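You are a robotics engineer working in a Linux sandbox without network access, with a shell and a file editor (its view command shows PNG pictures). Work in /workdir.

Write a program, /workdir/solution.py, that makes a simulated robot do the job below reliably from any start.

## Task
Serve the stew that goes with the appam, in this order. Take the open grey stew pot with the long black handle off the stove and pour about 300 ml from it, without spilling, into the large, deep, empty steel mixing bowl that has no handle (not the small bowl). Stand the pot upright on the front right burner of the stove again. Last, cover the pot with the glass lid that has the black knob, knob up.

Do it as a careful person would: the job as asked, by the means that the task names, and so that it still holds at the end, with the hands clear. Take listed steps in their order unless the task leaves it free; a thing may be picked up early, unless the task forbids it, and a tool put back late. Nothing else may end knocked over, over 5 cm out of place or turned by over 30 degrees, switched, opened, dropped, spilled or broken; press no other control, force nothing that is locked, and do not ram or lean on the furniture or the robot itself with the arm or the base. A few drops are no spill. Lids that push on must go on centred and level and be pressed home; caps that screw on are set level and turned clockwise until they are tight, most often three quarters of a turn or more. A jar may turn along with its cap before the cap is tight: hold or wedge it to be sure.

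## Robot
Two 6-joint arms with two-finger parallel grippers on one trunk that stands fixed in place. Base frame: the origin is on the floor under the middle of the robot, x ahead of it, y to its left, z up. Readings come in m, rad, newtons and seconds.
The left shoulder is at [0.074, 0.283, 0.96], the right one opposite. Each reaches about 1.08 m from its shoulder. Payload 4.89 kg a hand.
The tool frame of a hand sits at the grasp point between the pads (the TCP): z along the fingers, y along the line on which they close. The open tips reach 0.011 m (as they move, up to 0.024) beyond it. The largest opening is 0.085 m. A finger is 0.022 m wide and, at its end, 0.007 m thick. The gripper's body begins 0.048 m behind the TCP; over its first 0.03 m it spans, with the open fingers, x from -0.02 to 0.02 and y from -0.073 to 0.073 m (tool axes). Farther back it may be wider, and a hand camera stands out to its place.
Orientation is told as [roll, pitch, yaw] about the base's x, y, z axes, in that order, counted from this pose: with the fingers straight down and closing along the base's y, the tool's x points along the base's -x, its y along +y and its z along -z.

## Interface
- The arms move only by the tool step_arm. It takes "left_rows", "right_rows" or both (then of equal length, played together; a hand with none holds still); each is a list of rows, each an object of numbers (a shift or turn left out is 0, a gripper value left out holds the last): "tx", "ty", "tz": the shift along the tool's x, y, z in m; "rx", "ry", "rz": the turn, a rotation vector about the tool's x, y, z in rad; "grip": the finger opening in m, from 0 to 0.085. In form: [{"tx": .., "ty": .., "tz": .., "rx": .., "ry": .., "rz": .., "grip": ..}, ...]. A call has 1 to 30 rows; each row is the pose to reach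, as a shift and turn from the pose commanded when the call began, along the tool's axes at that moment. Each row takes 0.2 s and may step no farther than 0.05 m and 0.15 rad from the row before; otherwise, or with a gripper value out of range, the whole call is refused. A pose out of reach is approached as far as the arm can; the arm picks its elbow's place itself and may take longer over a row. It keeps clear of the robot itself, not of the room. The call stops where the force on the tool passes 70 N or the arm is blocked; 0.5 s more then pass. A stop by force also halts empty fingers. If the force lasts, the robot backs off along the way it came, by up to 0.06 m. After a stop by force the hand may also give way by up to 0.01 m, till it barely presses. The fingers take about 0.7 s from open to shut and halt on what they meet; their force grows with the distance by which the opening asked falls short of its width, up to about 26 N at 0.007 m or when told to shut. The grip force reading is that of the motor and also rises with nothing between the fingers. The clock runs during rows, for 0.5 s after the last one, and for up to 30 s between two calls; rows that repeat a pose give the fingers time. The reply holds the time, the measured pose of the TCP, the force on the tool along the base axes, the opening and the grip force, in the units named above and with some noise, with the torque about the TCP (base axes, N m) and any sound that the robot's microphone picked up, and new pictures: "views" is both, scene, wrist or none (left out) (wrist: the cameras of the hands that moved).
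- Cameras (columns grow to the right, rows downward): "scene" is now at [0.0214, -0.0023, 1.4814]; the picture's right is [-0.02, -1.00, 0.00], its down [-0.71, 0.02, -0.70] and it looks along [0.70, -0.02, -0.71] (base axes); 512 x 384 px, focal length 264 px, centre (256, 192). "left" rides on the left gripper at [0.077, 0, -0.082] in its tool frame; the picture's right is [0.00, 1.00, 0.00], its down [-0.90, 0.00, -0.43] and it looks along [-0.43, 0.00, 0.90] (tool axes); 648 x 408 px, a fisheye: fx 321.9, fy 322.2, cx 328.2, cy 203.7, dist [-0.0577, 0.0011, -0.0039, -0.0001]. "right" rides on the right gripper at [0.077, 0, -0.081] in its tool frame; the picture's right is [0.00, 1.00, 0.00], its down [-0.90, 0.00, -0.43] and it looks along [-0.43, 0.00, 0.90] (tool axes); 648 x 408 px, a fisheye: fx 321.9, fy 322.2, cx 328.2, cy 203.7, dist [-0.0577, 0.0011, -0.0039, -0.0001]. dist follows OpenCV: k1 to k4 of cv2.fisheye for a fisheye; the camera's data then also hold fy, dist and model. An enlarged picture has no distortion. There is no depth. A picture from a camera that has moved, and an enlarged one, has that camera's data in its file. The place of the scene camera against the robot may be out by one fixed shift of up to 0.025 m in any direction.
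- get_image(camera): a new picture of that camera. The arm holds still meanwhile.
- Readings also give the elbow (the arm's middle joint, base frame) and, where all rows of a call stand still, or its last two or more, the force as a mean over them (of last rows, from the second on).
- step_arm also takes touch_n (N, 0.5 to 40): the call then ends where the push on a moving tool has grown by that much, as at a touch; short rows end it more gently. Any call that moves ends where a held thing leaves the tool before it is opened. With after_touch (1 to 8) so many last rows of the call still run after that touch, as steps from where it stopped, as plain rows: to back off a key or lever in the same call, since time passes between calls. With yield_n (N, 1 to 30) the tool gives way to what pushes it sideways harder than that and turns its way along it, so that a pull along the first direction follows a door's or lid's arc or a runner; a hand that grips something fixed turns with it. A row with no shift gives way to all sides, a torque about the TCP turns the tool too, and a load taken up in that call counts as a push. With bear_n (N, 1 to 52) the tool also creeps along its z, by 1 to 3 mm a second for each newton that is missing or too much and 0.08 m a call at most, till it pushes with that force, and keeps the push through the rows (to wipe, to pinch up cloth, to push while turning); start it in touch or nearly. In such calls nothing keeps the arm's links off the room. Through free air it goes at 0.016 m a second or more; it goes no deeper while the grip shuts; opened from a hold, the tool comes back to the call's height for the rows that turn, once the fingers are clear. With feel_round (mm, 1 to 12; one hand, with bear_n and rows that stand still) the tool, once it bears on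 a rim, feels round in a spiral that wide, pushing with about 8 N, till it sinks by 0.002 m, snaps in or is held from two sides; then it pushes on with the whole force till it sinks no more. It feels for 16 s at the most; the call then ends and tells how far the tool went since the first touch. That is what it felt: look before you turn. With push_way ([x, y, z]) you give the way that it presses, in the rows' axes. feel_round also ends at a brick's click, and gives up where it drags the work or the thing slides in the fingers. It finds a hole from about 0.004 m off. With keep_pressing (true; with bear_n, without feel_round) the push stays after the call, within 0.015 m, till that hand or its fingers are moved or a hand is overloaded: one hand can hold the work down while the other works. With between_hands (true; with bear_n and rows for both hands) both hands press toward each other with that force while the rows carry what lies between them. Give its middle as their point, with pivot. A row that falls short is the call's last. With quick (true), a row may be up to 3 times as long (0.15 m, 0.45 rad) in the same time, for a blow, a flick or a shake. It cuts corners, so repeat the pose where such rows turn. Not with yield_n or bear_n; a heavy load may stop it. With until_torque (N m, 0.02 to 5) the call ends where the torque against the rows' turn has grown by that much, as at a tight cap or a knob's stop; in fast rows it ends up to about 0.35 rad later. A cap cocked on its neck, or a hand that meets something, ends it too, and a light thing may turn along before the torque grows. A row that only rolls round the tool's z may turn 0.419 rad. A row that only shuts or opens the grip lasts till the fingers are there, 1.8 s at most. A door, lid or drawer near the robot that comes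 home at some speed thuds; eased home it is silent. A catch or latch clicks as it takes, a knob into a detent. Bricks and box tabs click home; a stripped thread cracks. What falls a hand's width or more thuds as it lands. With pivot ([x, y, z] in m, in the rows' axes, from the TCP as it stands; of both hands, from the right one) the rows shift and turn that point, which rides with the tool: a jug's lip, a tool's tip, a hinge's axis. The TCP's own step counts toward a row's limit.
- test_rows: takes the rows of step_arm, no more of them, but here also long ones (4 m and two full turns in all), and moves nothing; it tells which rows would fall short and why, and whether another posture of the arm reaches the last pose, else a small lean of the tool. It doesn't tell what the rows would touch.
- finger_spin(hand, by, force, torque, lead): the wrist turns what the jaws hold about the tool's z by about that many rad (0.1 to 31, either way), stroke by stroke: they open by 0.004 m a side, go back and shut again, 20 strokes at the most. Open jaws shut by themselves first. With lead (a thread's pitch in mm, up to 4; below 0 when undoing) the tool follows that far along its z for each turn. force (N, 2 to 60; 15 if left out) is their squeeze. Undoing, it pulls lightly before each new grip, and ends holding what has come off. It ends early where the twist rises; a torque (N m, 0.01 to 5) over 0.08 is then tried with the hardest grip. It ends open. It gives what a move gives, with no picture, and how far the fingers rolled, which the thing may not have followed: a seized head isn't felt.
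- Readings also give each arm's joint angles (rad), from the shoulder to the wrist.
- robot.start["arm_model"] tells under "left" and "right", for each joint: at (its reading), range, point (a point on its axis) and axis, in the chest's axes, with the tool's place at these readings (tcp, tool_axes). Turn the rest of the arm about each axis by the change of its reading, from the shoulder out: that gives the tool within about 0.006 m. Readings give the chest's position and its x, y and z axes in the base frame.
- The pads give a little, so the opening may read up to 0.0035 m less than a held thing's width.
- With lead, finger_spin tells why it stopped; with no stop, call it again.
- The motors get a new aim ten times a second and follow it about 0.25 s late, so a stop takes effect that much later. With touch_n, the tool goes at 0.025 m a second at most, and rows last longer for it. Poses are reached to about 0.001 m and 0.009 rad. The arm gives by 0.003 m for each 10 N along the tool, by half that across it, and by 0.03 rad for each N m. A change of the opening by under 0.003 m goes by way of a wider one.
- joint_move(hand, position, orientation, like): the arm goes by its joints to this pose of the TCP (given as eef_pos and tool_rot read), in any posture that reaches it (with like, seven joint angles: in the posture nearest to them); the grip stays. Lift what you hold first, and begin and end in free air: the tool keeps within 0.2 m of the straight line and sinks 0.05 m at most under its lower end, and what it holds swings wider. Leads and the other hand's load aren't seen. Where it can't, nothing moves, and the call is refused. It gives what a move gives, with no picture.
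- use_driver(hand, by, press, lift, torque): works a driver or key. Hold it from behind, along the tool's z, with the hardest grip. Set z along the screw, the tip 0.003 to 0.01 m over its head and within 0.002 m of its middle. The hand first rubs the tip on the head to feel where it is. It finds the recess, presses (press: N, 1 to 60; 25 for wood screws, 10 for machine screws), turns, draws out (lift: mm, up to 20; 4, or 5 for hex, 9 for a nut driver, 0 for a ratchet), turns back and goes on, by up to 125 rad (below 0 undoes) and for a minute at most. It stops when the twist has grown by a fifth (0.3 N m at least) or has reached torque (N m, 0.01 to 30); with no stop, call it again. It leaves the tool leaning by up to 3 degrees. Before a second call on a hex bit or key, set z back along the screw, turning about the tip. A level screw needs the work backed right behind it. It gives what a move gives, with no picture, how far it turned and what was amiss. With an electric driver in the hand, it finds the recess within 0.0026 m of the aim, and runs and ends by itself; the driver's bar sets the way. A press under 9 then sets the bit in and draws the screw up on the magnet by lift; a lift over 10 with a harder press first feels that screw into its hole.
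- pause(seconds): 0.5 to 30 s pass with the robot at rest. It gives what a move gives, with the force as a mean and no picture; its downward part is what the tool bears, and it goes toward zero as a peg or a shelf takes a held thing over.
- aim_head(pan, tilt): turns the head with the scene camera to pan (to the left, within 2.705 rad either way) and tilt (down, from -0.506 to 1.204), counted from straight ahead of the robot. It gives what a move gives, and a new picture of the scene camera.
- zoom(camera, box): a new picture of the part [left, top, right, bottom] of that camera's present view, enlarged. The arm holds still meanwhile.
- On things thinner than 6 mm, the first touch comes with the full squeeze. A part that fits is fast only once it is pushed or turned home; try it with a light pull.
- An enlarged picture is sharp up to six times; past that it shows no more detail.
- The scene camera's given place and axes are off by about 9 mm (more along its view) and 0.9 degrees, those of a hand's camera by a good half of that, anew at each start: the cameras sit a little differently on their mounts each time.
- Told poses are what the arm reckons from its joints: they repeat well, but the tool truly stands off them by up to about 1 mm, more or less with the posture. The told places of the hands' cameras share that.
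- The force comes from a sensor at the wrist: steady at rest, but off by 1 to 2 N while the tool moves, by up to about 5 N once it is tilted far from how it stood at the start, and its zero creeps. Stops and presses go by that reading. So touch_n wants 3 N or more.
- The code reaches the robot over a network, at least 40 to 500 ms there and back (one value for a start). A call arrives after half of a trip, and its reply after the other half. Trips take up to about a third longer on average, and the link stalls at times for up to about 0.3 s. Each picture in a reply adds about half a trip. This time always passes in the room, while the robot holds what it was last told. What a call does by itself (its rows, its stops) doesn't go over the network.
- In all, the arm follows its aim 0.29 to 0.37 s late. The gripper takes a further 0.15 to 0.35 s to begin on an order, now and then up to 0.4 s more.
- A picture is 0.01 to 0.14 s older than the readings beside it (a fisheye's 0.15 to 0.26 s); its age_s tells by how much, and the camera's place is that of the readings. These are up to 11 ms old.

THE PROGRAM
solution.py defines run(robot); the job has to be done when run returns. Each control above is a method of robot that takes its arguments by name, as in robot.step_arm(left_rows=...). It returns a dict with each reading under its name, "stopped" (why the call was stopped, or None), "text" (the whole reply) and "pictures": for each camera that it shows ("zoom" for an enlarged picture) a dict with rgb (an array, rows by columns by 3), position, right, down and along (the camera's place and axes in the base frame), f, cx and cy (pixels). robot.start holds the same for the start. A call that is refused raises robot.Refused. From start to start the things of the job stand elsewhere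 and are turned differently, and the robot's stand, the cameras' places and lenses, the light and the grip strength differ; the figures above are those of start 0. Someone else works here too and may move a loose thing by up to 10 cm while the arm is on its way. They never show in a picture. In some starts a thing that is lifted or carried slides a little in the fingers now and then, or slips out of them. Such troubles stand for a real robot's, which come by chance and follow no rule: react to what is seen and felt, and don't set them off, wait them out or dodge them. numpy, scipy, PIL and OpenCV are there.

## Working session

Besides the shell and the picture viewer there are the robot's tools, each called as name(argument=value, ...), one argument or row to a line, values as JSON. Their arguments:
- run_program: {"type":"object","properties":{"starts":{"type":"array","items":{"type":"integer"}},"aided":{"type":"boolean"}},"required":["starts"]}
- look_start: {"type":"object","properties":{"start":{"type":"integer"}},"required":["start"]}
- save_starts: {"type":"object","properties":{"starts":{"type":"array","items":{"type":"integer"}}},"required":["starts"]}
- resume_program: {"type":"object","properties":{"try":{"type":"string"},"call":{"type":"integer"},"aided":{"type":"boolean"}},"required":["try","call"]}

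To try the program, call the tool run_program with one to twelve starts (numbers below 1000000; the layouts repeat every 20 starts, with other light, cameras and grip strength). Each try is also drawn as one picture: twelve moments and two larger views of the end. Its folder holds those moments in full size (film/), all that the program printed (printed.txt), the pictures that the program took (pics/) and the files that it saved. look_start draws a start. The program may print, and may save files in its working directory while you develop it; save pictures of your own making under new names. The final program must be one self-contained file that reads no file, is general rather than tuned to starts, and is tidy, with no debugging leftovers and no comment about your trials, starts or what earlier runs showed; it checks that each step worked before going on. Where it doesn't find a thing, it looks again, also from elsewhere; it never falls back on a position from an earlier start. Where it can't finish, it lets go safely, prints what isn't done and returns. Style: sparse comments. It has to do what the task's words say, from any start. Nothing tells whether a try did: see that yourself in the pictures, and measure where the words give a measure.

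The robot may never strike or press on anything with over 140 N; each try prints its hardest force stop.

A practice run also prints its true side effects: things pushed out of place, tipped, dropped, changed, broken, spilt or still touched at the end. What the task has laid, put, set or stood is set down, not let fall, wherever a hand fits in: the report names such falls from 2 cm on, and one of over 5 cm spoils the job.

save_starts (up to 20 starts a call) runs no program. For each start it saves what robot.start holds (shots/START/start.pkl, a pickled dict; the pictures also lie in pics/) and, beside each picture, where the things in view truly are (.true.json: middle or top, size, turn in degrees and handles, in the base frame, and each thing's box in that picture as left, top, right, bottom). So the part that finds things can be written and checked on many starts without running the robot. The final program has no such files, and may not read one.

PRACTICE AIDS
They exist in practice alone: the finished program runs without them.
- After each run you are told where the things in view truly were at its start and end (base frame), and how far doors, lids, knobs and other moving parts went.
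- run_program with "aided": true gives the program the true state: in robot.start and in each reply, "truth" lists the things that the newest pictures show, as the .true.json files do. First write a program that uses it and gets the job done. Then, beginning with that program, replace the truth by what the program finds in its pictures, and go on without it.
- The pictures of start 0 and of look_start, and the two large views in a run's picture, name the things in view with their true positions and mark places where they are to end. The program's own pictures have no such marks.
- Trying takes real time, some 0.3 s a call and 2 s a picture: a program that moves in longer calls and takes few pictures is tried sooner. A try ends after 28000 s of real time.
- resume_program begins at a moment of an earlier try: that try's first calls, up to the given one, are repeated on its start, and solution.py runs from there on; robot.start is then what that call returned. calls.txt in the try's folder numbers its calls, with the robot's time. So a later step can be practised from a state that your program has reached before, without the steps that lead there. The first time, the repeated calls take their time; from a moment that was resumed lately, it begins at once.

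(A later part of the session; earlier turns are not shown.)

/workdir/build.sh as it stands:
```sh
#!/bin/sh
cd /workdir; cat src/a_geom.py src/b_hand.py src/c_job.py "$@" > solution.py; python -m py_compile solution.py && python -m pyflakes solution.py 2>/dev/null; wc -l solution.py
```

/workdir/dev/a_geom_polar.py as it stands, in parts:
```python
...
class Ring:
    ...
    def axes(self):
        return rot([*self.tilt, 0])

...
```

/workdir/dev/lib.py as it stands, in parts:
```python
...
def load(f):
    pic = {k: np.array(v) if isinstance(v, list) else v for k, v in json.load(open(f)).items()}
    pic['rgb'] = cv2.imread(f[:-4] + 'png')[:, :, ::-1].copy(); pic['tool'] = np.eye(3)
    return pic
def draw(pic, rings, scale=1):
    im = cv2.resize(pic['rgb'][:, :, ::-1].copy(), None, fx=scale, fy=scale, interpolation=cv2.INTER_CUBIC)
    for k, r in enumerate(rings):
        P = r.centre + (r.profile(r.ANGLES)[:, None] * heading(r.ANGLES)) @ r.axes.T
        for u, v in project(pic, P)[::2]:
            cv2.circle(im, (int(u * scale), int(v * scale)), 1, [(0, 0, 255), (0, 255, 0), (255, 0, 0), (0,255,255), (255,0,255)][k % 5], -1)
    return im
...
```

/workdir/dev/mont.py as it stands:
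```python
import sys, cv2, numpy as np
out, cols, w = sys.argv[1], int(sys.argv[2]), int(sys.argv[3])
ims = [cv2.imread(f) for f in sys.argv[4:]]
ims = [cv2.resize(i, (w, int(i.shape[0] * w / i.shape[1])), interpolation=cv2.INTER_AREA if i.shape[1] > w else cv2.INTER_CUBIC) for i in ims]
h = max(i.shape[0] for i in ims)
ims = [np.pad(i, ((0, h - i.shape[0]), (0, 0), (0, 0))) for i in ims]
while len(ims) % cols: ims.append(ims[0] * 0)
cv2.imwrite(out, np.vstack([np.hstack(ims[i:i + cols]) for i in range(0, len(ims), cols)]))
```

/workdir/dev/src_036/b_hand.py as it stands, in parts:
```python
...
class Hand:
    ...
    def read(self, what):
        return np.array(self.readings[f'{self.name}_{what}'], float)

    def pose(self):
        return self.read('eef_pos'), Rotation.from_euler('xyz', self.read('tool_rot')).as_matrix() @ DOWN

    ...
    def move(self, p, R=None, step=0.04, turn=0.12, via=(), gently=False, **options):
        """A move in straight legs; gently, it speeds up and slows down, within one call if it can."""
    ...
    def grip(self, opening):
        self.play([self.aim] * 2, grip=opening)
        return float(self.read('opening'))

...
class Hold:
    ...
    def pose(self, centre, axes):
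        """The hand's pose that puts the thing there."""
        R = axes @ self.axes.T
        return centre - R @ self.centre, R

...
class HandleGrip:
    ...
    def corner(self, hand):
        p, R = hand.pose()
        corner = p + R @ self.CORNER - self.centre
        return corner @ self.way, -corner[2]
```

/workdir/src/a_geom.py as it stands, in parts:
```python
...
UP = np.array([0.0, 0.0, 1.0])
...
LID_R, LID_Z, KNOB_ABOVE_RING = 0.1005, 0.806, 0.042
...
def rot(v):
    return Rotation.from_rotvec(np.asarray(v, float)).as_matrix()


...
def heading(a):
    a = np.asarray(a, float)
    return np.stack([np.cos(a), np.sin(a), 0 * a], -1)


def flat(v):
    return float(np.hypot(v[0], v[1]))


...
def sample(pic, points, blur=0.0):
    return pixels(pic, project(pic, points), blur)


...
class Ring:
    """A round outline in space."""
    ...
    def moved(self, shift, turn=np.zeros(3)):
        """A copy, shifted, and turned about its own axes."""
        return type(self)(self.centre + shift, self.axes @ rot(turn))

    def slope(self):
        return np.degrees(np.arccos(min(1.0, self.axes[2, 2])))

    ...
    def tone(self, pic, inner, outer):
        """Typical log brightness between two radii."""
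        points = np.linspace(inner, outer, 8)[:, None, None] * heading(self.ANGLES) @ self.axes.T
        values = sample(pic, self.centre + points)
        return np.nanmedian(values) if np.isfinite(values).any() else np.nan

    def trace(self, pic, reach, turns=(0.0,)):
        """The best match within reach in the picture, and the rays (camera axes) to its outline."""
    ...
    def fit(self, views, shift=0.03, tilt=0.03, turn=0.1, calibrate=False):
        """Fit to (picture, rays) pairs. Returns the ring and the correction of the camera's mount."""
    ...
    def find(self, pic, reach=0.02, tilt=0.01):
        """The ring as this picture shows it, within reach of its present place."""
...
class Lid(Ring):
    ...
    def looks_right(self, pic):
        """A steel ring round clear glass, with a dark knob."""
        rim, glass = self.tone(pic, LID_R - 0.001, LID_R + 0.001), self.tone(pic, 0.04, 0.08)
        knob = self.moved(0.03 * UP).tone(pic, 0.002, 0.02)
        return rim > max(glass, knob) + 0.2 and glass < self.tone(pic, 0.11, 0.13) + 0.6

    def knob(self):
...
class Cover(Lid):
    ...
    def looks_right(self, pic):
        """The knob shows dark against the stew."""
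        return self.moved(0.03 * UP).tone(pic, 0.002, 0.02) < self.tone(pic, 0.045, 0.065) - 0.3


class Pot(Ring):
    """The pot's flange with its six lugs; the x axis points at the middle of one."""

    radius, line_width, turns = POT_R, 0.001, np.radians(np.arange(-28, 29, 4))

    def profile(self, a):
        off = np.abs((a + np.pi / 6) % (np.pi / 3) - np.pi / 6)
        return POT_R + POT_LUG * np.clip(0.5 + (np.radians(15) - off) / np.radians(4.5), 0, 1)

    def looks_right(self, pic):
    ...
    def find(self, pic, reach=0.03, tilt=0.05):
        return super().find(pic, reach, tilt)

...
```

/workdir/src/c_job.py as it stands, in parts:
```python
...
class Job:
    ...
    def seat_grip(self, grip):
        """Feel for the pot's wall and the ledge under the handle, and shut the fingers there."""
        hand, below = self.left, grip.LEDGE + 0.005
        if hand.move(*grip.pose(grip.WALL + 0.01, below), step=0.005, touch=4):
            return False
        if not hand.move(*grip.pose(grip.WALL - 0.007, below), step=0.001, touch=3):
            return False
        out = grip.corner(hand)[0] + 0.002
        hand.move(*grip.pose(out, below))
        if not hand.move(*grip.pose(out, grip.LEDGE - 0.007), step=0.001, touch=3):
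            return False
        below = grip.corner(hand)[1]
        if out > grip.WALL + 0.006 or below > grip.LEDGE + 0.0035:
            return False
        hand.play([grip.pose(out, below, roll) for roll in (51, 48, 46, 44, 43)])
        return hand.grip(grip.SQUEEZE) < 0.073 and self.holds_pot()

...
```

```bash
cd /workdir; python - <<'E'
import re
p='src/c_job.py'
s=open(p).read()
old="""        if not hand.move(*grip.pose(grip.WALL - 0.007, below), step=0.001, touch=3):
            return False
        out = grip.corner(hand)[0] + 0.002
"""
new="""        hand.move(*grip.pose(grip.WALL - 0.004, below), step=0.001, touch=3)     # the pot may give way instead
        out = grip.corner(hand)[0] + 0.002
"""
assert old in s
open(p,'w').write(s.replace(old,new))
E
cat dev/debug.py; cat dev/lib.py; cat dev/faults.py; ./build.sh dev/debug.py; ls runs/040_start110 runs/040_start110/pics | head -80; cat runs/040_start110/printed.txt | head -40
```

```text
# ---- development log
import time as _time, pickle as _pickle
np.set_printoptions(precision=1, suppress=True, linewidth=200)
_T0 = _time.time(); _LOG = open('log.txt', 'w', buffering=1); _PICS = []
def log(*a): print(round(_time.time() - _T0), *a, file=_LOG)
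def desc(r):
    if r is None: return 'None'
    return f"{type(r).__name__} {r.centre*1000} n{np.degrees(r.axes[:2,2])} yaw {np.degrees(np.arctan2(r.axes[1,0], r.axes[0,0])):.1f} seen {r.seen:.2f}"
def _wrap(cls, name, after):
    f = getattr(cls, name)
    def g(self, *a, **k):
        try: r = f(self, *a, **k)
        except Exception as e:
            log(name, 'RAISED', repr(e), *([self.readings['text'], _state(self)] if name == 'play' else [])); raise
        after(self, r, *a, **k); return r
    setattr(cls, name, g)
def _state(h):
    p, R = h.pose()
    return f"{h.name} t{h.readings['clock']} p{p*1000} F{h.read('contact_force')} M{h.read('moment')} open {h.read('opening')*1000:.1f} ff {h.read('finger_force'):.0f} sag {(p-h.aim[0])*1000} {np.degrees(rotvec(R@h.aim[1].T))} q{h.read('joint angles')}"
def _played(h, r, poses, grip=None, touch=None):
    snd = [l for l in h.readings['text'].split('\n') if 'sound' in l.lower() or 'hear' in l.lower() or 'microphone' in l.lower()]
    log('  play', len(poses), grip, touch, r, _state(h), *snd)
_wrap(Hand, 'play', _played)
_wrap(Hand, 'load', lambda h, r, *a: log('  load', round(float(r), 2), h.readings['clock'], h.readings[h.name + '_mean force'], h.readings[h.name + '_moment']))
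def _looked(h, pic, *a):
    _PICS.append(1); _pickle.dump(pic, open(f'p{len(_PICS):02d}_{h.name}.pkl', 'wb')); log('  look', f'p{len(_PICS):02d}_{h.name}')
_wrap(Hand, 'look', _looked)
def _reaches(h, poses):
    t = h.robot.test_rows(**h.rows(poses))['text']; r = 'every row is in reach' in t
    log('  reaches', r, '' if r else t.replace('\n', ' | ')); return r
Hand.reaches = _reaches
_wrap(Ring, 'find', lambda s, r, *a, **k: log('    find', desc(s), '->', desc(r)))
_wrap(Ring, 'again', lambda s, r, *a, **k: log('  again', desc(r)))
_wrap(HandleGrip, 'corner', lambda s, r, *a: log('  corner', np.array(r) * 1000))
_wrap(Job, 'measure_pot', lambda j, r, *a: log('POT', desc(j.pot), 'burner', j.burner * 1000, 'mount', j.left.mount[:3] * 1000, np.degrees(j.left.mount[3:]), 'RMOUNT', j.right.mount[:3] * 1000, np.degrees(j.right.mount[3:])))
_wrap(Job, 'see', lambda j, r, g, *a: log('  see', desc(g), '=>', desc(r)))
_wrap(Ring, 'fit', lambda s, r, v, **k: k.get('calibrate') and log('  calib', desc(r[0])))
_wrap(Job, 'check_hold', lambda j, r, **k: log('HOLD', j.hold.centre * 1000, np.degrees(rotvec(j.hold.axes)), desc(j.hold.thing())))
for _n in ('search', 'seat_grip', 'take_pot', 'carry_to_bowl', 'pour', 'return_pot', 'take_lid', 'put_lid', 'cover_pot', 'bowl_stays', 'lid_on_pot', 'lay_lid', 'serve', 'clear_stove', 'free_hand'):
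    if hasattr(Job, _n): _wrap(Job, _n, lambda j, r, *a, _n=_n, **k: log('DONE', _n, desc(r) if isinstance(r, Ring) else '' if isinstance(r, Hold) else r, round(j.poured)))
_wrap(Job, 'weigh', lambda j, r: log('WEIGH', r, 'due', round(j.due), 'poured', round(j.poured)))
import sys, glob, json, re, time
exec(open('/workdir/src/a_geom.py').read())
def load(f):
    pic = {k: np.array(v) if isinstance(v, list) else v for k, v in json.load(open(f)).items()}
    pic['rgb'] = cv2.imread(f[:-4] + 'png')[:, :, ::-1].copy(); pic['tool'] = np.eye(3)
    return pic
def draw(pic, rings, scale=1):
    im = cv2.resize(pic['rgb'][:, :, ::-1].copy(), None, fx=scale, fy=scale, interpolation=cv2.INTER_CUBIC)
    for k, r in enumerate(rings):
        P = r.centre + (r.profile(r.ANGLES)[:, None] * heading(r.ANGLES)) @ r.axes.T
        for u, v in project(pic, P)[::2]:
            cv2.circle(im, (int(u * scale), int(v * scale)), 1, [(0, 0, 255), (0, 255, 0), (255, 0, 0), (0,255,255), (255,0,255)][k % 5], -1)
    return im
def truth(start):
    T = {}
    for f in glob.glob(f'/workdir/shots/{start % 20}/pics/*.true.json'):
        for t in json.load(open(f))['things']: T[t['name']] = t
    return T
def runs(first=20):
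    seen = {}
    for d in sorted(glob.glob('/workdir/runs/*')):
        n, s = map(int, re.findall(r'(\d+)_start(\d+)', d)[0])
        if n >= first: seen[s] = d
    return seen
def metas(d, kind):
    return [(f, json.load(open(f))) for f in sorted(glob.glob(f'{d}/pics/*_{kind}.json'))]


# ---- injected faults
_N = {}
def _nth(name): _N[name] = _N.get(name, 0) + 1; return _N[name]
def _patch(name):
    def deco(g):
        f = getattr(Job, name); setattr(Job, name, lambda j, *a, **k: g(j, lambda *b, **c: f(j, *b, **c), *a, **k))
    return deco
@_patch('seat_grip')
def _(j, f, grip):
    r = f(grip)
    return r and _nth('seat') > 1
@_patch('bowl_stays')
def _(j, f):
    n = _nth('bowl')
    if n in (1, 5):
        log('FAULT bowl'); j.bowl = Bowl(j.bowl.centre + ([0.06, 0.07, 0] if n == 1 else [-0.05, 0.03, 0]))
    return f()
@_patch('return_pot')
def _(j, f):
    if _nth('return') > 1: return f()
    true, g = j.burner, j.on_burner
    j.burner = true + [-0.015, -0.018, 0]; log('FAULT burner')
    j.on_burner = lambda pot: False
    try: return f()
    finally: j.burner = true; del j.on_burner
@_patch('put_lid')
def _(j, f, hold, centre, via=()):
    if hold.hand is j.left and _nth('lid') == 1:
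        log('FAULT lid'); centre = centre + [0.01, -0.024, 0]
    return f(hold, centre, via)
978 solution.py
runs/040_start110:
calls.txt
film
film.png
pics
printed.txt
solution.py

runs/040_start110/pics:
000_left.json
000_left.png
000_right.json
000_right.png
000_scene.json
000_scene.png
002_right.json
002_right.png
005_right.json
005_right.png
009_left.json
009_left.png
012_zoom.json
012_zoom.png
015_zoom.json
015_zoom.png
018_zoom.json
018_zoom.png
034_zoom.json
034_zoom.png
035_zoom.json
035_zoom.png
043_zoom.json
043_zoom.png
059_zoom.json
059_zoom.png
061_right.json
061_right.png
065_zoom.json
065_zoom.png
067_right.json
067_right.png
078_right.json
078_right.png
079_zoom.json
079_zoom.png
082_zoom.json
082_zoom.png
092_right.json
092_right.png
093_zoom.json
093_zoom.png
096_zoom.json
096_zoom.png
110_zoom.json
110_zoom.png
114_zoom.json
114_zoom.png
125_zoom.json
125_zoom.png
142_left.json
142_left.png
144_right.json
144_right.png
146_right.json
146_right.png
150_right.json
150_right.png
167_right.json
167_right.png
170_right.json
170_right.png
175_left.json
175_left.png
191_left.json
191_left.png
193_right.json
193_right.png
195_right.json
195_right.png
198_right.json
Trouble: left hand: stopped in row 13 (left hand): the held thing left the tool; the commanded pose is now the measured one
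Trouble: the lid wasn't found
Trouble: the lid wasn't found
Trouble: the lid wasn't found
Trouble: the lid wasn't found
Trouble: the lid wasn't found
Trouble: the lid wasn't found
Trouble: the lid wasn't found
Trouble: the lid wasn't found
Trouble: the lid wasn't found
Trouble: the lid wasn't found
Trouble: the lid wasn't found
Trouble: the lid wasn't found
Trouble: the lid wasn't found
Trouble: the lid wasn't found
Not done: covering the pot
```

run_program(
  starts=[118],
)

```text
start 118: the program ran to its end; ended at 243 s after 134 calls; force stops 0; side effects: none; picture: runs/042_start118/film.png
truly, at the start (base frame, m): stew pot middle [0.793, 0.304, 0.985], turned -90.0 degrees; steel mixing bowl middle [0.589, 0.002, 0.847], turned 168.0 degrees; large glass lid middle [0.591, -0.32, 0.829], turned -160.0 degrees; front right burner knob middle [0.666, 0.29, 0.854], turned to 0.0 degrees (shut 0.0, open 150.0); back right burner knob middle [0.666, 0.41, 0.854], turned to 0.0 degrees (shut 0.0, open 150.0)
truly, at the end (base frame, m): stew pot middle [0.808, 0.311, 0.985], turned -94.0 degrees; steel mixing bowl middle [0.589, 0.002, 0.847], turned 168.0 degrees; large glass lid middle [0.842, 0.299, 1.052], turned -107.0 degrees; pan support middle [0.842, 0.298, 0.917], turned -43.0 degrees; burner head middle [0.842, 0.3, 0.909], turned 48.0 degrees; pan support middle [1.077, 0.3, 0.916], turned -60.0 degrees; burner head middle [1.077, 0.3, 0.909], turned 0.0 degrees; front right burner knob middle [0.666, 0.29, 0.854], turned to 0.0 degrees (shut 0.0, open 150.0); back right burner knob middle [0.666, 0.41, 0.854], turned to 0.0 degrees (shut 0.0, open 150.0); fluted dinner plate middle [0.808, 0.671, 0.949], turned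 -90.0 degrees; appam pancake middle [0.806, 0.675, 0.948]; pan support middle [0.842, 0.65, 0.916], turned -70.0 degrees; back left burner knob middle [0.666, 0.54, 0.854], turned to 150.0 degrees (shut 0.0, open 150.0)
truly, parts that move: front right burner knob turns from 0 (shut) to 150 (open) degrees: 0 at the start, 0 to 0 on the way, 0 at the end; back right burner knob turns from 0 (shut) to 150 (open) degrees: 0 at the start, 0 to 0 on the way, 0 at the end; back left burner knob turns from 0 (shut) to 150 (open) degrees: 150 at the start, 150 to 150 on the way, 150 at the end; front left burner knob turns from 0 (shut) to 150 (open) degrees: 0 at the start, 0 to 0 on the way, 0 at the end; top drawer slides from 0 (shut) to 475 (open) mm: 0 at the start, 0 to 0 on the way, 0 at the end; second drawer slides from 0 (shut) to 475 (open) mm: 0 at the start, 0 to 0 on the way, 0 at the end
Done: about 300 ml served, the pot is back on its burner and covered.
```

```bash
cd /workdir; grep -n -B12 -A12 'DONE seat_grip' runs/042_start118/log.txt | cut -c1-250; export OMP_NUM_THREADS=1; python dev/level.py runs/042_* runs/040_start11[1-79]; python dev/mont.py /tmp/m.png 2 648 runs/040_start110/pics/193_right.png runs/040_start110/pics/195_right.png runs/040_start110/pics/198_right.png runs/040_start110/pics/191_left.png; sed -n 140,200p runs/040_start110/calls.txt | cut -c1-160
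```

```text
50-75   look p09_right
51-75     find Pot [ 827.7  294.8 1029.9] n[-0.   1.7] yaw 140.7 seen 0.00 -> Pot [ 827.7  294.8 1029.9] n[-0.   1.6] yaw 140.4 seen 1.00
52-76     find Pot [ 827.7  294.8 1029.9] n[-0.   1.6] yaw 140.4 seen 1.00 -> Pot [ 827.7  294.8 1029.9] n[-0.   1.6] yaw 140.4 seen 1.00
53-76   see Pot [ 827.7  294.8 1029.9] n[-0.   1.7] yaw 140.7 seen 0.00 => Pot [ 827.7  294.8 1029.9] n[-0.   1.6] yaw 140.4 seen 1.00
54-81   play 22 None 4 False left t71.0 p[ 717.2  376.7 1012.2] F[ 4.2 -5.   1.4] M[-0.1  0.2  0.9] open 76.6 ff 0 sag [-0.3  0.6  0.1] [-0.   0.4  0.3] q[ 0.1  0.4  0.   1.8  0.6 -2.3 -0.9]
55-86   play 15 None 3 False left t74.7 p[ 727.1  369.9 1011.5] F[ 2.8 -3.1  1.5] M[-0.1  0.3  1.1] open 75.9 ff 0 sag [-2.1  1.5 -0.6] [0.1 0.6 0.4] q[ 0.1  0.4  0.   1.8  0.6 -2.3 -0.9]
56-86   corner [91.3 43. ]
57-87   play 1 None None False left t75.6 p[ 723.9  371.5 1011.4] F[ 5.2 -5.9  1.9] M[-0.2  0.2  1.1] open 76.6 ff 0 sag [-1.3  0.4 -0.7] [-0.   0.4  0.3] q[ 0.1  0.4  0.   1.8  0.6 -2.3 -0.9]
58-89   play 13 None 3 True left t78.0 p[ 724.2  371.5 1017.4] F[ 5.  -4.9  0.4] M[-0.1  0.2  1. ] open 76.6 ff 1 sag [0. 0. 0.] [0. 0. 0.] q[ 0.1  0.4  0.   1.8  0.6 -2.3 -0.9]
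59-89   corner [94.5 36.9]
60-92   play 5 None None False left t79.8 p[ 722.8  374.4 1010.6] F[ 5.4 -5.4  0.8] M[0.1 0.5 1.1] open 77.2 ff 3 sag [ 0.   0.1 -0.2] [ 1.   0.6 -0. ] q[ 0.1  0.4  0.   1.8  0.7 -2.3 -0.8]
61-98   play 2 0.06 None False left t82.2 p[ 722.6  374.3 1007.8] F[ 5.2 -5.9 -4.2] M[1.1 1.5 1. ] open 66.3 ff 32 sag [-0.2 -0.  -3. ] [ 2.5  2.1 -0.2] q[ 0.1  0.4  0.   1.8  0.6 -2.3 -0.8]
62:98 DONE seat_grip True 0
63-105   play 5 None None False left t84.0 p[ 722.9  375.1 1022.2] F[  5.7  -5.3 -21.9] M[1.6 2.3 1. ] open 66.3 ff 32 sag [ 0.1  0.8 -2.6] [0.8 1.  0.1] q[ 0.1  0.4  0.   1.8  0.6 -2.3 -0.7]
64-121   load 20.46 86.2 [4.91, -5.75, -20.46] [1.48, 2.29, 1.11]
65-143   play 10 None None False left t89.8 p[ 722.6  374.4 1061. ] F[  5.4  -5.4 -21.4] M[1.5 2.1 1.1] open 65.3 ff 28 sag [-0.2  0.1  0.2] [ 0.3  0.1 -0.3] q[ 0.1  0.4  0.   1.8  0.6 -2.3 -0.7]
66-149   look p10_right
67-149     find Pot [ 825.7  296.4 1094.9] n[-3.9  5.1] yaw 140.7 seen 0.00 -> Pot [ 818.6  299.3 1096.3] n[-5.2  6.2] yaw 136.3 seen 0.84
68-149     find Pot [ 818.6  299.3 1096.3] n[-5.2  6.2] yaw 136.3 seen 0.84 -> Pot [ 818.6  299.3 1096.3] n[-5.2  6.2] yaw 136.3 seen 0.84
69-149   see Pot [ 825.7  296.4 1094.9] n[-3.9  5.1] yaw 140.7 seen 0.00 => Pot [ 818.6  299.3 1096.3] n[-5.2  6.2] yaw 136.3 seen 0.84
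70-149 HOLD [103.4  65.5  33.3] [-28.4 103.2 -97.2] Pot [ 818.6  299.3 1096.3] n[-5.2  6.2] yaw 136.3 seen 0.00
71-149 DONE take_pot None 0
72-171   play 8 None None False right t92.8 p[ 584.3 -146.3 1117.1] F[2.  3.8 2.5] M[-0.5  0.2  0.2] open 85.1 ff 0 sag [ 2.  -0.2 -0.9] [ 0.6 -0.2 -0. ] q[-0.1  0.1  0.   1.8  1.6  0.5  1.2]
73-175   look p11_right
74-175 DONE bowl_stays True 0
runs/042_start118 depth 27.5 -> 38.8 mm (seen 1.00 0.99)  level (calibrated) says 280 ml, program says ['300']
runs/040_start111 depth 29.7 -> 42.2 mm (seen 1.00 0.99)  level (calibrated) says 317 ml, program says ['300']
runs/040_start112 depth 29.6 -> 41.9 mm (seen 1.00 0.99)  level (calibrated) says 311 ml, program says ['300']
runs/040_start113 depth 28.0 -> 39.8 mm (seen 1.00 1.00)  level (calibrated) says 294 ml, program says ['300']
runs/040_start114 depth 28.9 -> 41.0 mm (seen 1.00 0.98)  level (calibrated) says 304 ml, program says ['300']
runs/040_start115 depth 29.0 -> 41.0 mm (seen 1.00 1.00)  level (calibrated) says 302 ml, program says ['300']
runs/040_start116 depth 28.6 -> 41.8 mm (seen 1.00 0.99)  level (calibrated) says 333 ml, program says ['300']
runs/040_start117 depth 28.4 -> 40.6 mm (seen 1.00 0.99)  level (calibrated) says 306 ml, program says ['300']
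runs/040_start119 depth 28.9 -> 40.8 mm (seen 1.00 0.98)  level (calibrated) says 299 ml, program says ['300']
140 270.3 s step_arm
141 270.5 s test_rows
142 271.8 s step_arm
143 271.9 s get_image
144 273.7 s pause
145 274.9 s pause
146 276.0 s step_arm
147 278.3 s step_arm
148 280.9 s step_arm
149 282.6 s step_arm
150 283.8 s pause
151 285.0 s pause
152 288.2 s step_arm
153 290.5 s step_arm
154 292.8 s step_arm
155 293.9 s step_arm
156 297.6 s step_arm
157 297.8 s get_image
158 301.7 s step_arm
159 301.9 s get_image
160 305.2 s step_arm
161 305.4 s get_image
162 310.2 s step_arm
163 310.4 s get_image
164 315.8 s step_arm
165 316.0 s get_image
166 321.0 s step_arm
167 322.1 s step_arm
168 322.3 s get_image
169 325.6 s step_arm
170 325.8 s get_image
171 329.6 s step_arm
172 329.8 s get_image
173 334.0 s step_arm
174 334.2 s get_image
175 339.6 s step_arm
176 339.8 s get_image
177 344.4 s step_arm
178 345.5 s step_arm
179 345.7 s get_image
180 349.3 s step_arm
181 349.5 s get_image
182 352.8 s step_arm
183 353.0 s get_image
184 357.1 s step_arm
185 357.4 s get_image
186 362.7 s step_arm
187 362.9 s get_image
188 367.7 s step_arm
189 368.8 s step_arm
190 369.0 s get_image
191 372.7 s step_arm
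192 372.9 s get_image
193 376.2 s step_arm
194 376.4 s get_image
195 380.9 s step_arm
196 381.1 s get_image
197 386.8 s step_arm
198 387.0 s get_image
199 391.8 s step_arm
200 392.9 s step_arm
```

View /tmp/m.png

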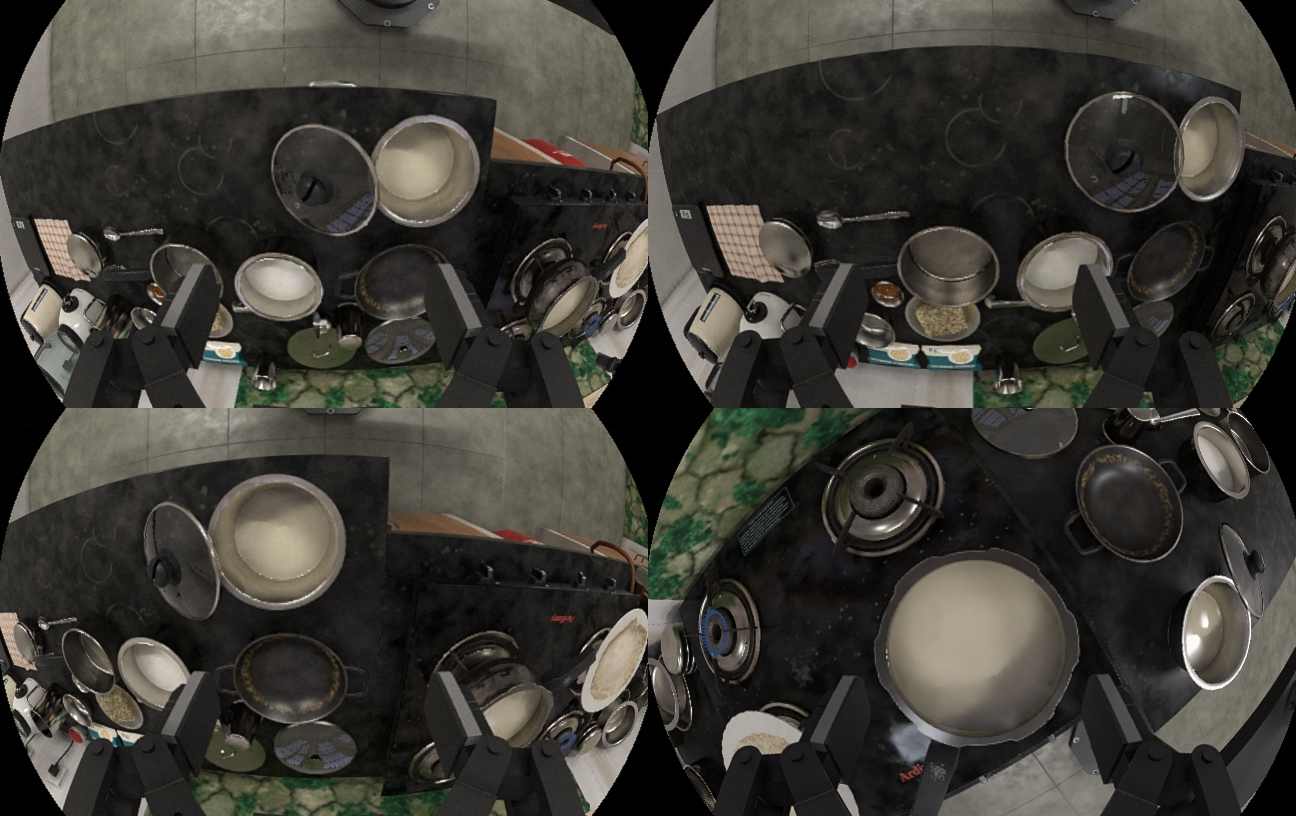

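```bash
cd /workdir; grep -H 'left the tool\|hang free\|knob was missed\|not where it was' runs/*/printed.txt | cut -c1-150; cat runs/040_start110/pics/195_right.json | head -c 700; ls dev
```

```text
runs/009_start0/printed.txt:stopped stopped in row 3 (left hand): the held thing left the tool; the commanded pose is now the measured one
runs/010_start0/printed.txt:stopped stopped in row 4 (left hand): the held thing left the tool; the commanded pose is now the measured one
runs/013_start0/printed.txt:stopped stopped in row 3 (left hand): the held thing left the tool; the commanded pose is now the measured one
runs/015_start0/printed.txt:stopped stopped in row 5 (left hand): the held thing left the tool; the commanded pose is now the measured one
runs/023_start21/printed.txt:    raise (Slip if 'left the tool' in why else Trouble)(f'{self.name} hand: {why}')
runs/023_start24/printed.txt:    raise (Slip if 'left the tool' in why else Trouble)(f'{self.name} hand: {why}')
runs/023_start25/printed.txt:    raise (Slip if 'left the tool' in why else Trouble)(f'{self.name} hand: {why}')
runs/026_start17/printed.txt:Trouble: right hand: stopped in row 6 (right hand): the held thing left the tool; the commanded pose is now the measured 
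runs/026_start17/printed.txt:Trouble: right hand: stopped in row 3 (right hand): the held thing left the tool; the commanded pose is now the measured 
runs/026_start23/printed.txt:Trouble: left hand: stopped in row 12 (left hand): the held thing left the tool; the commanded pose is now the measured o
runs/026_start23/printed.txt:Trouble: left hand: stopped in row 11 (left hand): the held thing left the tool; the commanded pose is now the measured o
runs/026_start23/printed.txt:Trouble: left hand: stopped in row 12 (left hand): the held thing left the tool; the commanded pose is now the measured o
runs/027_start32/printed.txt:Trouble: the lid's knob was missed
runs/027_start32/printed.txt:Trouble: the lid's knob was missed
runs/027_start32/printed.txt:Trouble: the lid's knob was missed
runs/028_start44/printed.txt:Trouble: the lid doesn't hang free
runs/029_start47/printed.txt:Trouble: the lid's knob was missed
runs/029_start47/printed.txt:Trouble: right hand: stopped in row 8 (right hand): the held thing left the tool; the commanded pose is now the measured 
runs/029_start55/printed.txt:Trouble: left hand: stopped in row 13 (left hand): the held thing left the tool; the commanded pose is now the measured o
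runs/035_start80/printed.txt:Trouble: left hand: stopped in row 11 (left hand): the held thing left the tool; the commanded pose is now the measured o
runs/036_start92/printed.txt:Trouble: left hand: stopped in row 4 (left hand): the held thing left the tool; the commanded pose is now the measured on
runs/036_start95/printed.txt:Trouble: right hand: stopped in row 4 (right hand): the held thing left the tool; the commanded pose is now the measured 
runs/036_start95/printed.txt:Trouble: left hand: stopped in row 4 (left hand): the held thing left the tool; the commanded pose is now the measured on
runs/038_start100/printed.txt:Trouble: the lid's knob was missed
runs/038_start105/printed.txt:Trouble: the lid's knob was missed
runs/038_start107/printed.txt:Trouble: right hand: stopped in row 4 (right hand): the held thing left the tool; the commanded pose is now the measured
runs/040_start110/printed.txt:Trouble: left hand: stopped in row 13 (left hand): the held thing left the tool; the commanded pose is now the measured 
runs/040_start115/printed.txt:Trouble: right hand: stopped in row 8 (right hand): the held thing left the tool; the commanded pose is now the measured
runs/040_start115/printed.txt:Trouble: left hand: stopped in row 11 (left hand): the held thing left the tool; the commanded pose is now the measured 
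runs/040_start115/printed.txt:Trouble: the lid doesn't hang free
{"position": [0.4739, -0.4998, 1.3014], "right": [-0.0037, 1.0, 0.0017], "down": [0.9029, 0.0025, 0.4299], "along": [0.4299, 0.0032, -0.9029], "f": 321.9, "cx": 328.2, "cy": 203.7, "fy": 322.2, "dist": [-0.0577, 0.0011, -0.0039, -0.0001], "model": "fisheye", "age_s": 0.226}a_geom_polar.py
base.py
beside.py
broken.py
debug.py
dump.py
e1.py
e10.py
e11.py
e12.py
e13.py
e2.py
e20.py
e3.py
e4.py
e5.py
e6.py
e7.py
e8.py
e9.py
ends.py
ends_029.png
ends_030.png
faults.py
final_029.py
final_035.py
final_037.py
final_040.py
grid.py
level.py
lg.sh
lib.py
mont.py
p2png.py
probe.py
src_021
src_023
src_027
src_036
sum.sh
t_bowl.py
t_bowl2.py
t_burner.py
t_burner2.py
t_cover.py
t_handle.py
t_held.py
t_id.py
t_id2.py
t_id3.py
t_id4.py
t_level.py
t_level2.py
t_level3.py
t_lid.py
t_lid2.py
t_lid3.py
t_marg.py
t_pot.py
t_pot2.py
t_pot3.py
t_reach.py
t_see.py
t_see2.py
t_stay.py
t_trace.py
t_w.py
tri.py
```

```bash
cd /workdir; export OMP_NUM_THREADS=1; cat > dev/t_fallen.py <<'E'
exec(open('/workdir/dev/lib.py').read())
def askew(pics, low=(0.3, -0.75), high=(0.92, 0.2), step=0.005):
    grid = np.stack(np.meshgrid(*(np.arange(a, b, step) for a, b in zip((*low, LID_Z - step), (*high, LID_Z + 0.2))), indexing='ij'), -1)
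    points = grid.reshape(len(grid), -1, 3)
    lines = sum(np.nan_to_num(sample(pic, points, 1) - sample(pic, points, 3)).clip(0, 0.1) for pic in pics)
    lines = gaussian_filter(lines.reshape(grid.shape[:3]), 0.6)
    found = []
    for turn in np.mgrid[-1.1:1.11:0.1, -1.1:1.11:0.1, 0:1].reshape(3, -1).T:
        if flat(turn) < 1.15:
            ring = np.rint(LID_R / step * heading(Ring.ANGLES[::4]) @ rot(turn).T).astype(int)
            corner, (x, y, z) = ring.min(0), lines.shape - np.ptp(ring, axis=0)
            score = sum(lines[i:i + x, j:j + y, k:k + z] for i, j, k in ring - corner) / len(ring) / len(pics) / 0.1
            best = np.unravel_index(score.argmax(), score.shape)
            found.append((score.max(), Lid(grid[tuple(best - corner)], rot(turn))))
    return sorted(found, key=lambda f: -f[0])
if __name__ == '__main__':
    pics = [load(f'runs/040_start110/pics/{n}_right.json') for n in (193, 195, 198)]
    t = time.time(); F = askew(pics); print(time.time() - t)
    np.set_printoptions(precision=3, suppress=True)
    for s, l in F[:25]: print(round(float(s), 3), l.centre, l.axes[:, 2], round(l.slope()))
    cv2.imwrite('/tmp/m.png', np.hstack([draw(p, [f[1] for f in F[:1]]) for p in pics]))
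E
python dev/t_fallen.py
```

```text
4.958355665206909
0.621 [ 0.605 -0.26   0.851] [ 0.096 -0.479  0.873] 29
0.571 [ 0.58  -0.095  0.871] [ 0.198 -0.099  0.975] 13
0.569 [ 0.58  -0.09   0.871] [0.199 0.    0.98 ] 11
0.555 [ 0.58  -0.095  0.866] [ 0.1  -0.1   0.99] 8
0.547 [ 0.605 -0.26   0.846] [ 0.097 -0.389  0.916] 24
0.546 [ 0.845 -0.44   0.911] [ 0.716 -0.09   0.692] 46
0.543 [ 0.58  -0.09   0.871] [0.1   0.    0.995] 6
0.542 [ 0.83  -0.375  0.926] [0.717 0.    0.697] 46
0.534 [ 0.58  -0.1    0.866] [ 0.099 -0.198  0.975] 13
0.523 [ 0.6   -0.26   0.851] [ 0.    -0.479  0.878] 29
0.51 [ 0.58  -0.095  0.856] [ 0.098 -0.295  0.95 ] 18
0.509 [ 0.58  -0.085  0.871] [0.1  0.1  0.99] 8
0.509 [ 0.81  -0.365  0.886] [0.295 0.098 0.95 ] 18
0.508 [ 0.575 -0.1    0.861] [ 0.    -0.199  0.98 ] 11
0.508 [ 0.82  -0.095  0.841] [0.198 0.099 0.975] 13
0.506 [ 0.605 -0.26   0.851] [ 0.193 -0.387  0.902] 26
0.504 [ 0.58  -0.1    0.866] [ 0.197 -0.197  0.96 ] 16
0.501 [ 0.605 -0.255  0.841] [ 0.    -0.389  0.921] 23
0.495 [ 0.815 -0.365  0.876] [0.296 0.    0.955] 17
0.495 [ 0.605 -0.26   0.851] [ 0.19  -0.476  0.858] 31
0.489 [ 0.58  -0.095  0.861] [ 0.    -0.1    0.995] 6
0.487 [ 0.81  -0.365  0.886] [ 0.295 -0.098  0.95 ] 18
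0.486 [ 0.815 -0.325  0.866] [0.197 0.197 0.96 ] 16
0.486 [ 0.8   -0.545  0.936] [-0.366  0.549  0.751] 41
0.483 [ 0.58  -0.095  0.851] [ 0.    -0.296  0.955] 17
```

```bash
cd /workdir; grep -l 'pickle\|arm_model' dev/*.py; cat dev/beside.py; cat dev/probe.py | head -30; grep -n 'DONE clear_stove\|^[0-9]* POT\|DONE search\|DONE return_pot' runs/042_start118/log.txt; grep -n -B3 -A3 'DONE serve' runs/042_start118/log.txt | cut -c1-200; tail -32 runs/042_start118/calls.txt
```

```text
dev/base.py
dev/debug.py
dev/dump.py
dev/e13.py
dev/e20.py
dev/final_029.py
dev/final_035.py
dev/final_037.py
dev/final_040.py
dev/p2png.py
dev/t_bowl.py
dev/t_bowl2.py
dev/t_burner.py
dev/t_burner2.py
dev/t_cover.py
dev/t_handle.py
dev/t_held.py
dev/t_id.py
dev/t_id2.py
dev/t_level.py
dev/t_level2.py
dev/t_level3.py
dev/t_lid.py
dev/t_lid2.py
dev/t_lid3.py
dev/t_pot.py
dev/t_reach.py
dev/t_see.py
dev/t_see2.py
dev/t_trace.py
dev/tri.py


# ---- calibration only: pour beside the bowl, so that the report tells the true amount
_search = Job.search
Job.search = lambda j, kind, z: Bowl(_search(j, kind, z).centre + [0, -0.22, 0.035])
def _stays(j):
    j.right.watch(j.bowl.centre + [0, -0.19, 0.33], j.bowl.centre + [0, 0.05, 0.02]); return True
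Job.bowl_stays = _stays
Job.cover_pot = lambda j: None


def _seat(self, grip):
    hand, below = self.left, grip.LEDGE + 0.005
    hand.move(*grip.pose(grip.WALL + 0.01, below), step=0.005, touch=4)
    grip.corner(hand); hand.load()
    for out in np.arange(0.006, -0.0125, -0.002):
        hand.move(*grip.pose(grip.WALL + out, below)); grip.corner(hand); hand.load()
    self.see(self.pot)
    raise SystemExit


def run(robot):
    Job.seat_grip = _seat
    Job.clear_stove = lambda self: None
    try:
        Job(robot).run()
    except SystemExit:
        pass
12:10 DONE search EmptyBowl [582.5   6.7 893. ] n[0. 0.] yaw 0.0 seen 0.00 0
45:63 POT Pot [ 827.7  294.8 1029.9] n[-0.   1.7] yaw 140.7 seen 0.00 burner [ 841.7  300.8 1029.9] mount [-3.9 -2.2 13.9] [ 0.   0.2 -0.2] RMOUNT [-3.2 -1.3  3.9] [ 0.3 -0.3 -0.1]
157:508 DONE return_pot None 300
160:531 DONE clear_stove None 300
177:554 DONE search Lid [ 590.9 -319.   806. ] n[0. 0.] yaw 0.0 seen 0.00 300
158-512   play 21 None None False right t179.2 p[ 305.4 -603.  1248.1] F[ 0.1  0.  -0.5] M[ 0.  0. -0.] open 85.1 ff 0 sag [ 5.4 -3.  -1.9] [ 0.6 -0.1  0.3] q[-1.1 -0.5  0.   1.6  1.2  1.6 -1.1]
159-517   play 4 0.085 None False left t180.7 p[ 638.1  466.8 1250.3] F[ 5.1 -5.8  1.6] M[-0.1  0.2  1.1] open 85.1 ff 0 sag [ 0.5 -2.9  0.3] [0.5 0.6 0.1] q[-0.1 -0.1  0.   1.7  0.1 -2.  -1. ]
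160-531 DONE clear_stove None 300
161:531 DONE serve None 300
162-532   play 1 None None False right t194.9 p[ 304.9 -602.8 1248.3] F[-0.4 -0.2 -0.4] M[ 0.  -0.1  0. ] open 85.1 ff 0 sag [ 4.9 -2.8 -1.7] [0.3 0.1 0.2] q[-1.1 -0.5  0.   1.6  1.2  1.6 -1.1]
163-536   play 23 None None False left t200.2 p[ 841.4  299.6 1189.9] F[ 0.2 -1.5  1.5] M[0.2 0.1 0.1] open 85.1 ff 0 sag [-0.3  0.7 -0.2] [ 0.  0. -0.] q[-0.1  0.5  0.   1.   1.8  1.3  2.6]
164-540   look p23_left
103 187.8 s joint_move
104 189.2 s joint_move
105 190.7 s joint_move
106 192.0 s joint_move
107 194.0 s joint_move
108 194.9 s step_arm
109 200.2 s step_arm
110 200.3 s get_image
111 203.4 s step_arm
112 203.5 s get_image
113 206.0 s step_arm
114 206.2 s get_image
115 209.6 s step_arm
116 213.9 s step_arm
117 214.1 s test_rows
118 215.2 s step_arm
119 215.3 s get_image
120 216.9 s pause
121 218.0 s pause
122 219.1 s step_arm
123 221.2 s step_arm
124 223.5 s step_arm
125 225.0 s step_arm
126 226.2 s pause
127 227.3 s pause
128 234.0 s step_arm
129 237.3 s step_arm
130 239.1 s step_arm
131 240.2 s step_arm
132 242.1 s step_arm
133 243.0 s step_arm
134 243.1 s get_image
```

```bash
cd /workdir; export OMP_NUM_THREADS=1; python - <<'E'
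p='src/a_geom.py'
s=open(p).read()
old='''class Pot(Ring):
    """The pot's flange'''
new='''class FallenLid(Lid):
    """The lid where it leans on something or lies on top of it."""

    def looks_right(self, pic):
        return self.knob_tone(pic) < self.tone(pic, LID_R - 0.001, LID_R + 0.001) - 0.3

    @classmethod
    def guesses(cls, pics, low, high, step=0.005):
        """Rings at any slope and height that lie on thin bright lines in all the pictures, best first."""
        box = zip((*low, LID_Z - step), (*high, LID_Z + 0.2))
        grid = np.stack(np.meshgrid(*(np.arange(a, b, step) for a, b in box), indexing='ij'), -1)
        thin = [dict(pic, rgb=cv2.morphologyEx(pic['rgb'], cv2.MORPH_TOPHAT, np.ones((5, 5)))) for pic in pics]
        lines = np.fmin.reduce([sample(pic, grid.reshape(len(grid), -1, 3), 1.5) for pic in thin])
        lines = gaussian_filter(np.nan_to_num(lines - np.log(16)).clip(0, 0.4).reshape(grid.shape[:3]), 0.6)
        found = []
        for turn in np.mgrid[-1.1:1.15:0.1, -1.1:1.15:0.1, 0:1].reshape(3, -1).T:
            ring = np.rint(LID_R / step * heading(cls.ANGLES[::4]) @ rot(turn).T).astype(int)
            first, (x, y, z) = ring.min(0), lines.shape - np.ptp(ring, axis=0)
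            score = sum(lines[i:i + x, j:j + y, k:k + z] for i, j, k in ring - first)
            best = np.unravel_index(score.argmax(), score.shape) - first
            found.append((score.max(), cls(grid[tuple(best)], rot(turn))))
        return sorted(found, key=lambda pair: -pair[0])


class Pot(Ring):
    """The pot's flange'''
assert old in s
s=s.replace(old,new)
s=s.replace('''        knob = self.moved(0.03 * UP).tone(pic, 0.002, 0.02)
        return rim > max(glass, knob) + 0.2 and glass < self.tone(pic, 0.11, 0.13) + 0.6
''','''        return rim > max(glass, self.knob_tone(pic)) + 0.2 and glass < self.tone(pic, 0.11, 0.13) + 0.6

    def knob_tone(self, pic):
        return self.moved(0.03 * self.axes[:, 2]).tone(pic, 0.002, 0.02)
''')
s=s.replace("return self.moved(0.03 * UP).tone(pic, 0.002, 0.02) < self.tone(pic, 0.045, 0.065) - 0.3","return self.knob_tone(pic) < self.tone(pic, 0.045, 0.065) - 0.3")
open(p,'w').write(s)
E
cat > dev/t_fallen.py <<'E'
exec(open('/workdir/dev/lib.py').read())
pics = [load(f'runs/040_start110/pics/{n}_right.json') for n in (193, 195, 198)]
t = time.time(); F = FallenLid.guesses(pics, (0.3, -0.75), (0.92, 0.2)); print(time.time() - t)
np.set_printoptions(precision=3, suppress=True)
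for s, l in F[:25]: print(round(float(s) / 45 / .4, 3), l.centre, l.axes[:, 2], round(l.slope()))
l = F[0][1]
for reach in (0.01, 0.003):
    views = [(p, l.trace(p, reach)[1]) for p in pics]
    l = l.fit(views, tilt=0.1)[0]; print(l.centre, l.axes[:, 2], l.seen)
for p in pics:
    f = l.find(p); print(f.centre, f.axes[:, 2], f.seen, f.looks_right(p), f.knob_tone(p), f.tone(p, LID_R - 0.001, LID_R + 0.001))
E
python dev/t_fallen.py
```

```text
9.389663457870483
0.386 [ 0.605 -0.26   0.851] [ 0.096 -0.479  0.873] 29
0.32 [ 0.605 -0.26   0.851] [ 0.    -0.479  0.878] 29
0.284 [ 0.605 -0.265  0.856] [ 0.    -0.389  0.921] 23
0.277 [ 0.685 -0.63   0.896] [0.885 0.161 0.437] 64
0.268 [ 0.605 -0.265  0.851] [ 0.097 -0.389  0.916] 24
0.263 [ 0.695 -0.62   0.911] [ 0.89  -0.081  0.45 ] 63
0.26 [ 0.695 -0.62   0.916] [0.841 0.    0.54 ] 57
0.256 [ 0.81  -0.53   0.891] [ 0.    -0.199  0.98 ] 11
0.254 [ 0.68  -0.625  0.911] [0.89  0.081 0.45 ] 63
0.247 [ 0.815 -0.535  0.876] [ 0.1  -0.1   0.99] 8
0.243 [ 0.6   -0.26   0.851] [ 0.19  -0.476  0.858] 31
0.243 [ 0.605 -0.26   0.846] [ 0.193 -0.387  0.902] 26
0.237 [ 0.815 -0.53   0.881] [ 0.    -0.1    0.995] 6
0.237 [ 0.82  -0.535  0.886] [-0.1  -0.1   0.99] 8
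0.235 [ 0.605 -0.265  0.856] [ 0.    -0.565  0.825] 34
0.234 [ 0.815 -0.535  0.891] [-0.099 -0.198  0.975] 13
0.233 [ 0.815 -0.53   0.871] [0.1   0.    0.995] 6
0.23 [ 0.605 -0.265  0.861] [ 0.098 -0.295  0.95 ] 18
0.229 [ 0.605 -0.265  0.856] [ 0.094 -0.564  0.821] 35
0.229 [ 0.605 -0.27   0.861] [ 0.    -0.296  0.955] 17
0.228 [ 0.81  -0.535  0.906] [-0.196 -0.294  0.936] 21
0.227 [ 0.81  -0.535  0.901] [-0.098 -0.295  0.95 ] 18
0.226 [ 0.605 -0.265  0.861] [-0.096 -0.479  0.873] 29
0.225 [ 0.815 -0.53   0.876] [0. 0. 1.] 0
0.218 [ 0.805 -0.535  0.916] [-0.193 -0.387  0.902] 26
[ 0.604 -0.261  0.848] [ 0.103 -0.467  0.878] 0.5055555555555555
[ 0.604 -0.261  0.848] [ 0.102 -0.469  0.878] 0.5
[ 0.606 -0.261  0.846] [ 0.081 -0.462  0.883] 0.8222222222222222 True 3.911821 4.8198614
[ 0.604 -0.259  0.846] [ 0.093 -0.465  0.88 ] 0.7722222222222223 True 3.7959454 4.6142626
[ 0.605 -0.267  0.837] [ 0.1   -0.462  0.881] 0.45555555555555555 True 3.8119342 4.6453176
```

```bash
cd /workdir; export OMP_NUM_THREADS=1; cat > dev/drop.py <<'E'


# ---- practice only: resume at cover_pot, drop the lid at chosen places, photograph it
def _resume(robot):
    import pickle
    first = pickle.load(open('/workdir/shots/18/start.pkl', 'rb'))
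    start = dict(robot.start); now = dict(robot.start)
    print(sorted(now))
    return first, now


def run(robot):
    print(sorted(robot.start))
    print(robot.start.get('pictures', {}).keys())
E
./build.sh dev/debug.py dev/drop.py
```

```text
1018 solution.py
```

resume_program(
  try="042_start118",
  call=110,
)

```text
start 118: the program ran to its end; ended at 200 s after 0 calls; force stops 0; side effects: none; picture: runs/043_start118/film.png
truly, at the start (base frame, m): stew pot middle [0.793, 0.304, 0.985], turned -90.0 degrees; steel mixing bowl middle [0.589, 0.002, 0.847], turned 168.0 degrees; large glass lid middle [0.591, -0.32, 0.829], turned -160.0 degrees; front right burner knob middle [0.666, 0.29, 0.854], turned to 0.0 degrees (shut 0.0, open 150.0); back right burner knob middle [0.666, 0.41, 0.854], turned to 0.0 degrees (shut 0.0, open 150.0)
truly, at the end (base frame, m): stew pot middle [0.808, 0.311, 0.985], turned -94.0 degrees; steel mixing bowl middle [0.589, 0.002, 0.847], turned 168.0 degrees; front right burner top [0.842, 0.3, 0.941], turned -90.0 degrees; large glass lid middle [0.591, -0.32, 0.829], turned -160.0 degrees; pan support middle [0.842, 0.298, 0.917], turned -43.0 degrees; burner head middle [0.842, 0.3, 0.909], turned 48.0 degrees; pan support middle [1.077, 0.3, 0.916], turned -60.0 degrees; burner head middle [1.077, 0.3, 0.909], turned 0.0 degrees; front right burner knob middle [0.666, 0.29, 0.854], turned to 0.0 degrees (shut 0.0, open 150.0); back right burner knob middle [0.666, 0.41, 0.854], turned to 0.0 degrees (shut 0.0, open 150.0); fluted dinner plate middle [0.808, 0.671, 0.949], turned -90.0 degrees; appam pancake middle [0.806, 0.675, 0.948]; pan support middle [0.842, 0.65, 0.916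], turned -70.0 degrees; back left burner knob middle [0.666, 0.54, 0.854], turned to 150.0 degrees (shut 0.0, open 150.0); burner head middle [0.842, 0.65, 0.909], turned -30.0 degrees
truly, parts that move: front right burner knob turns from 0 (shut) to 150 (open) degrees: 0 at the start, 0 to 0 on the way, 0 at the end; back right burner knob turns from 0 (shut) to 150 (open) degrees: 0 at the start, 0 to 0 on the way, 0 at the end; back left burner knob turns from 0 (shut) to 150 (open) degrees: 150 at the start, 150 to 150 on the way, 150 at the end; front left burner knob turns from 0 (shut) to 150 (open) degrees: 0 at the start, 0 to 0 on the way, 0 at the end
['arm_model', 'chest axes', 'chest position', 'clock', 'head pan, tilt', 'left_contact_force', 'left_eef_pos', 'left_elbow', 'left_finger_force', 'left_joint angles', 'left_moment', 'left_opening', 'left_tool_rot', 'pictures', 'right_contact_force', 'right_eef_pos', 'right_elbow', 'right_finger_force', 'right_joint angles', 'right_moment', 'right_opening', 'right_tool_rot', 'stopped', 'taken', 'text']
dict_keys(['left'])
```

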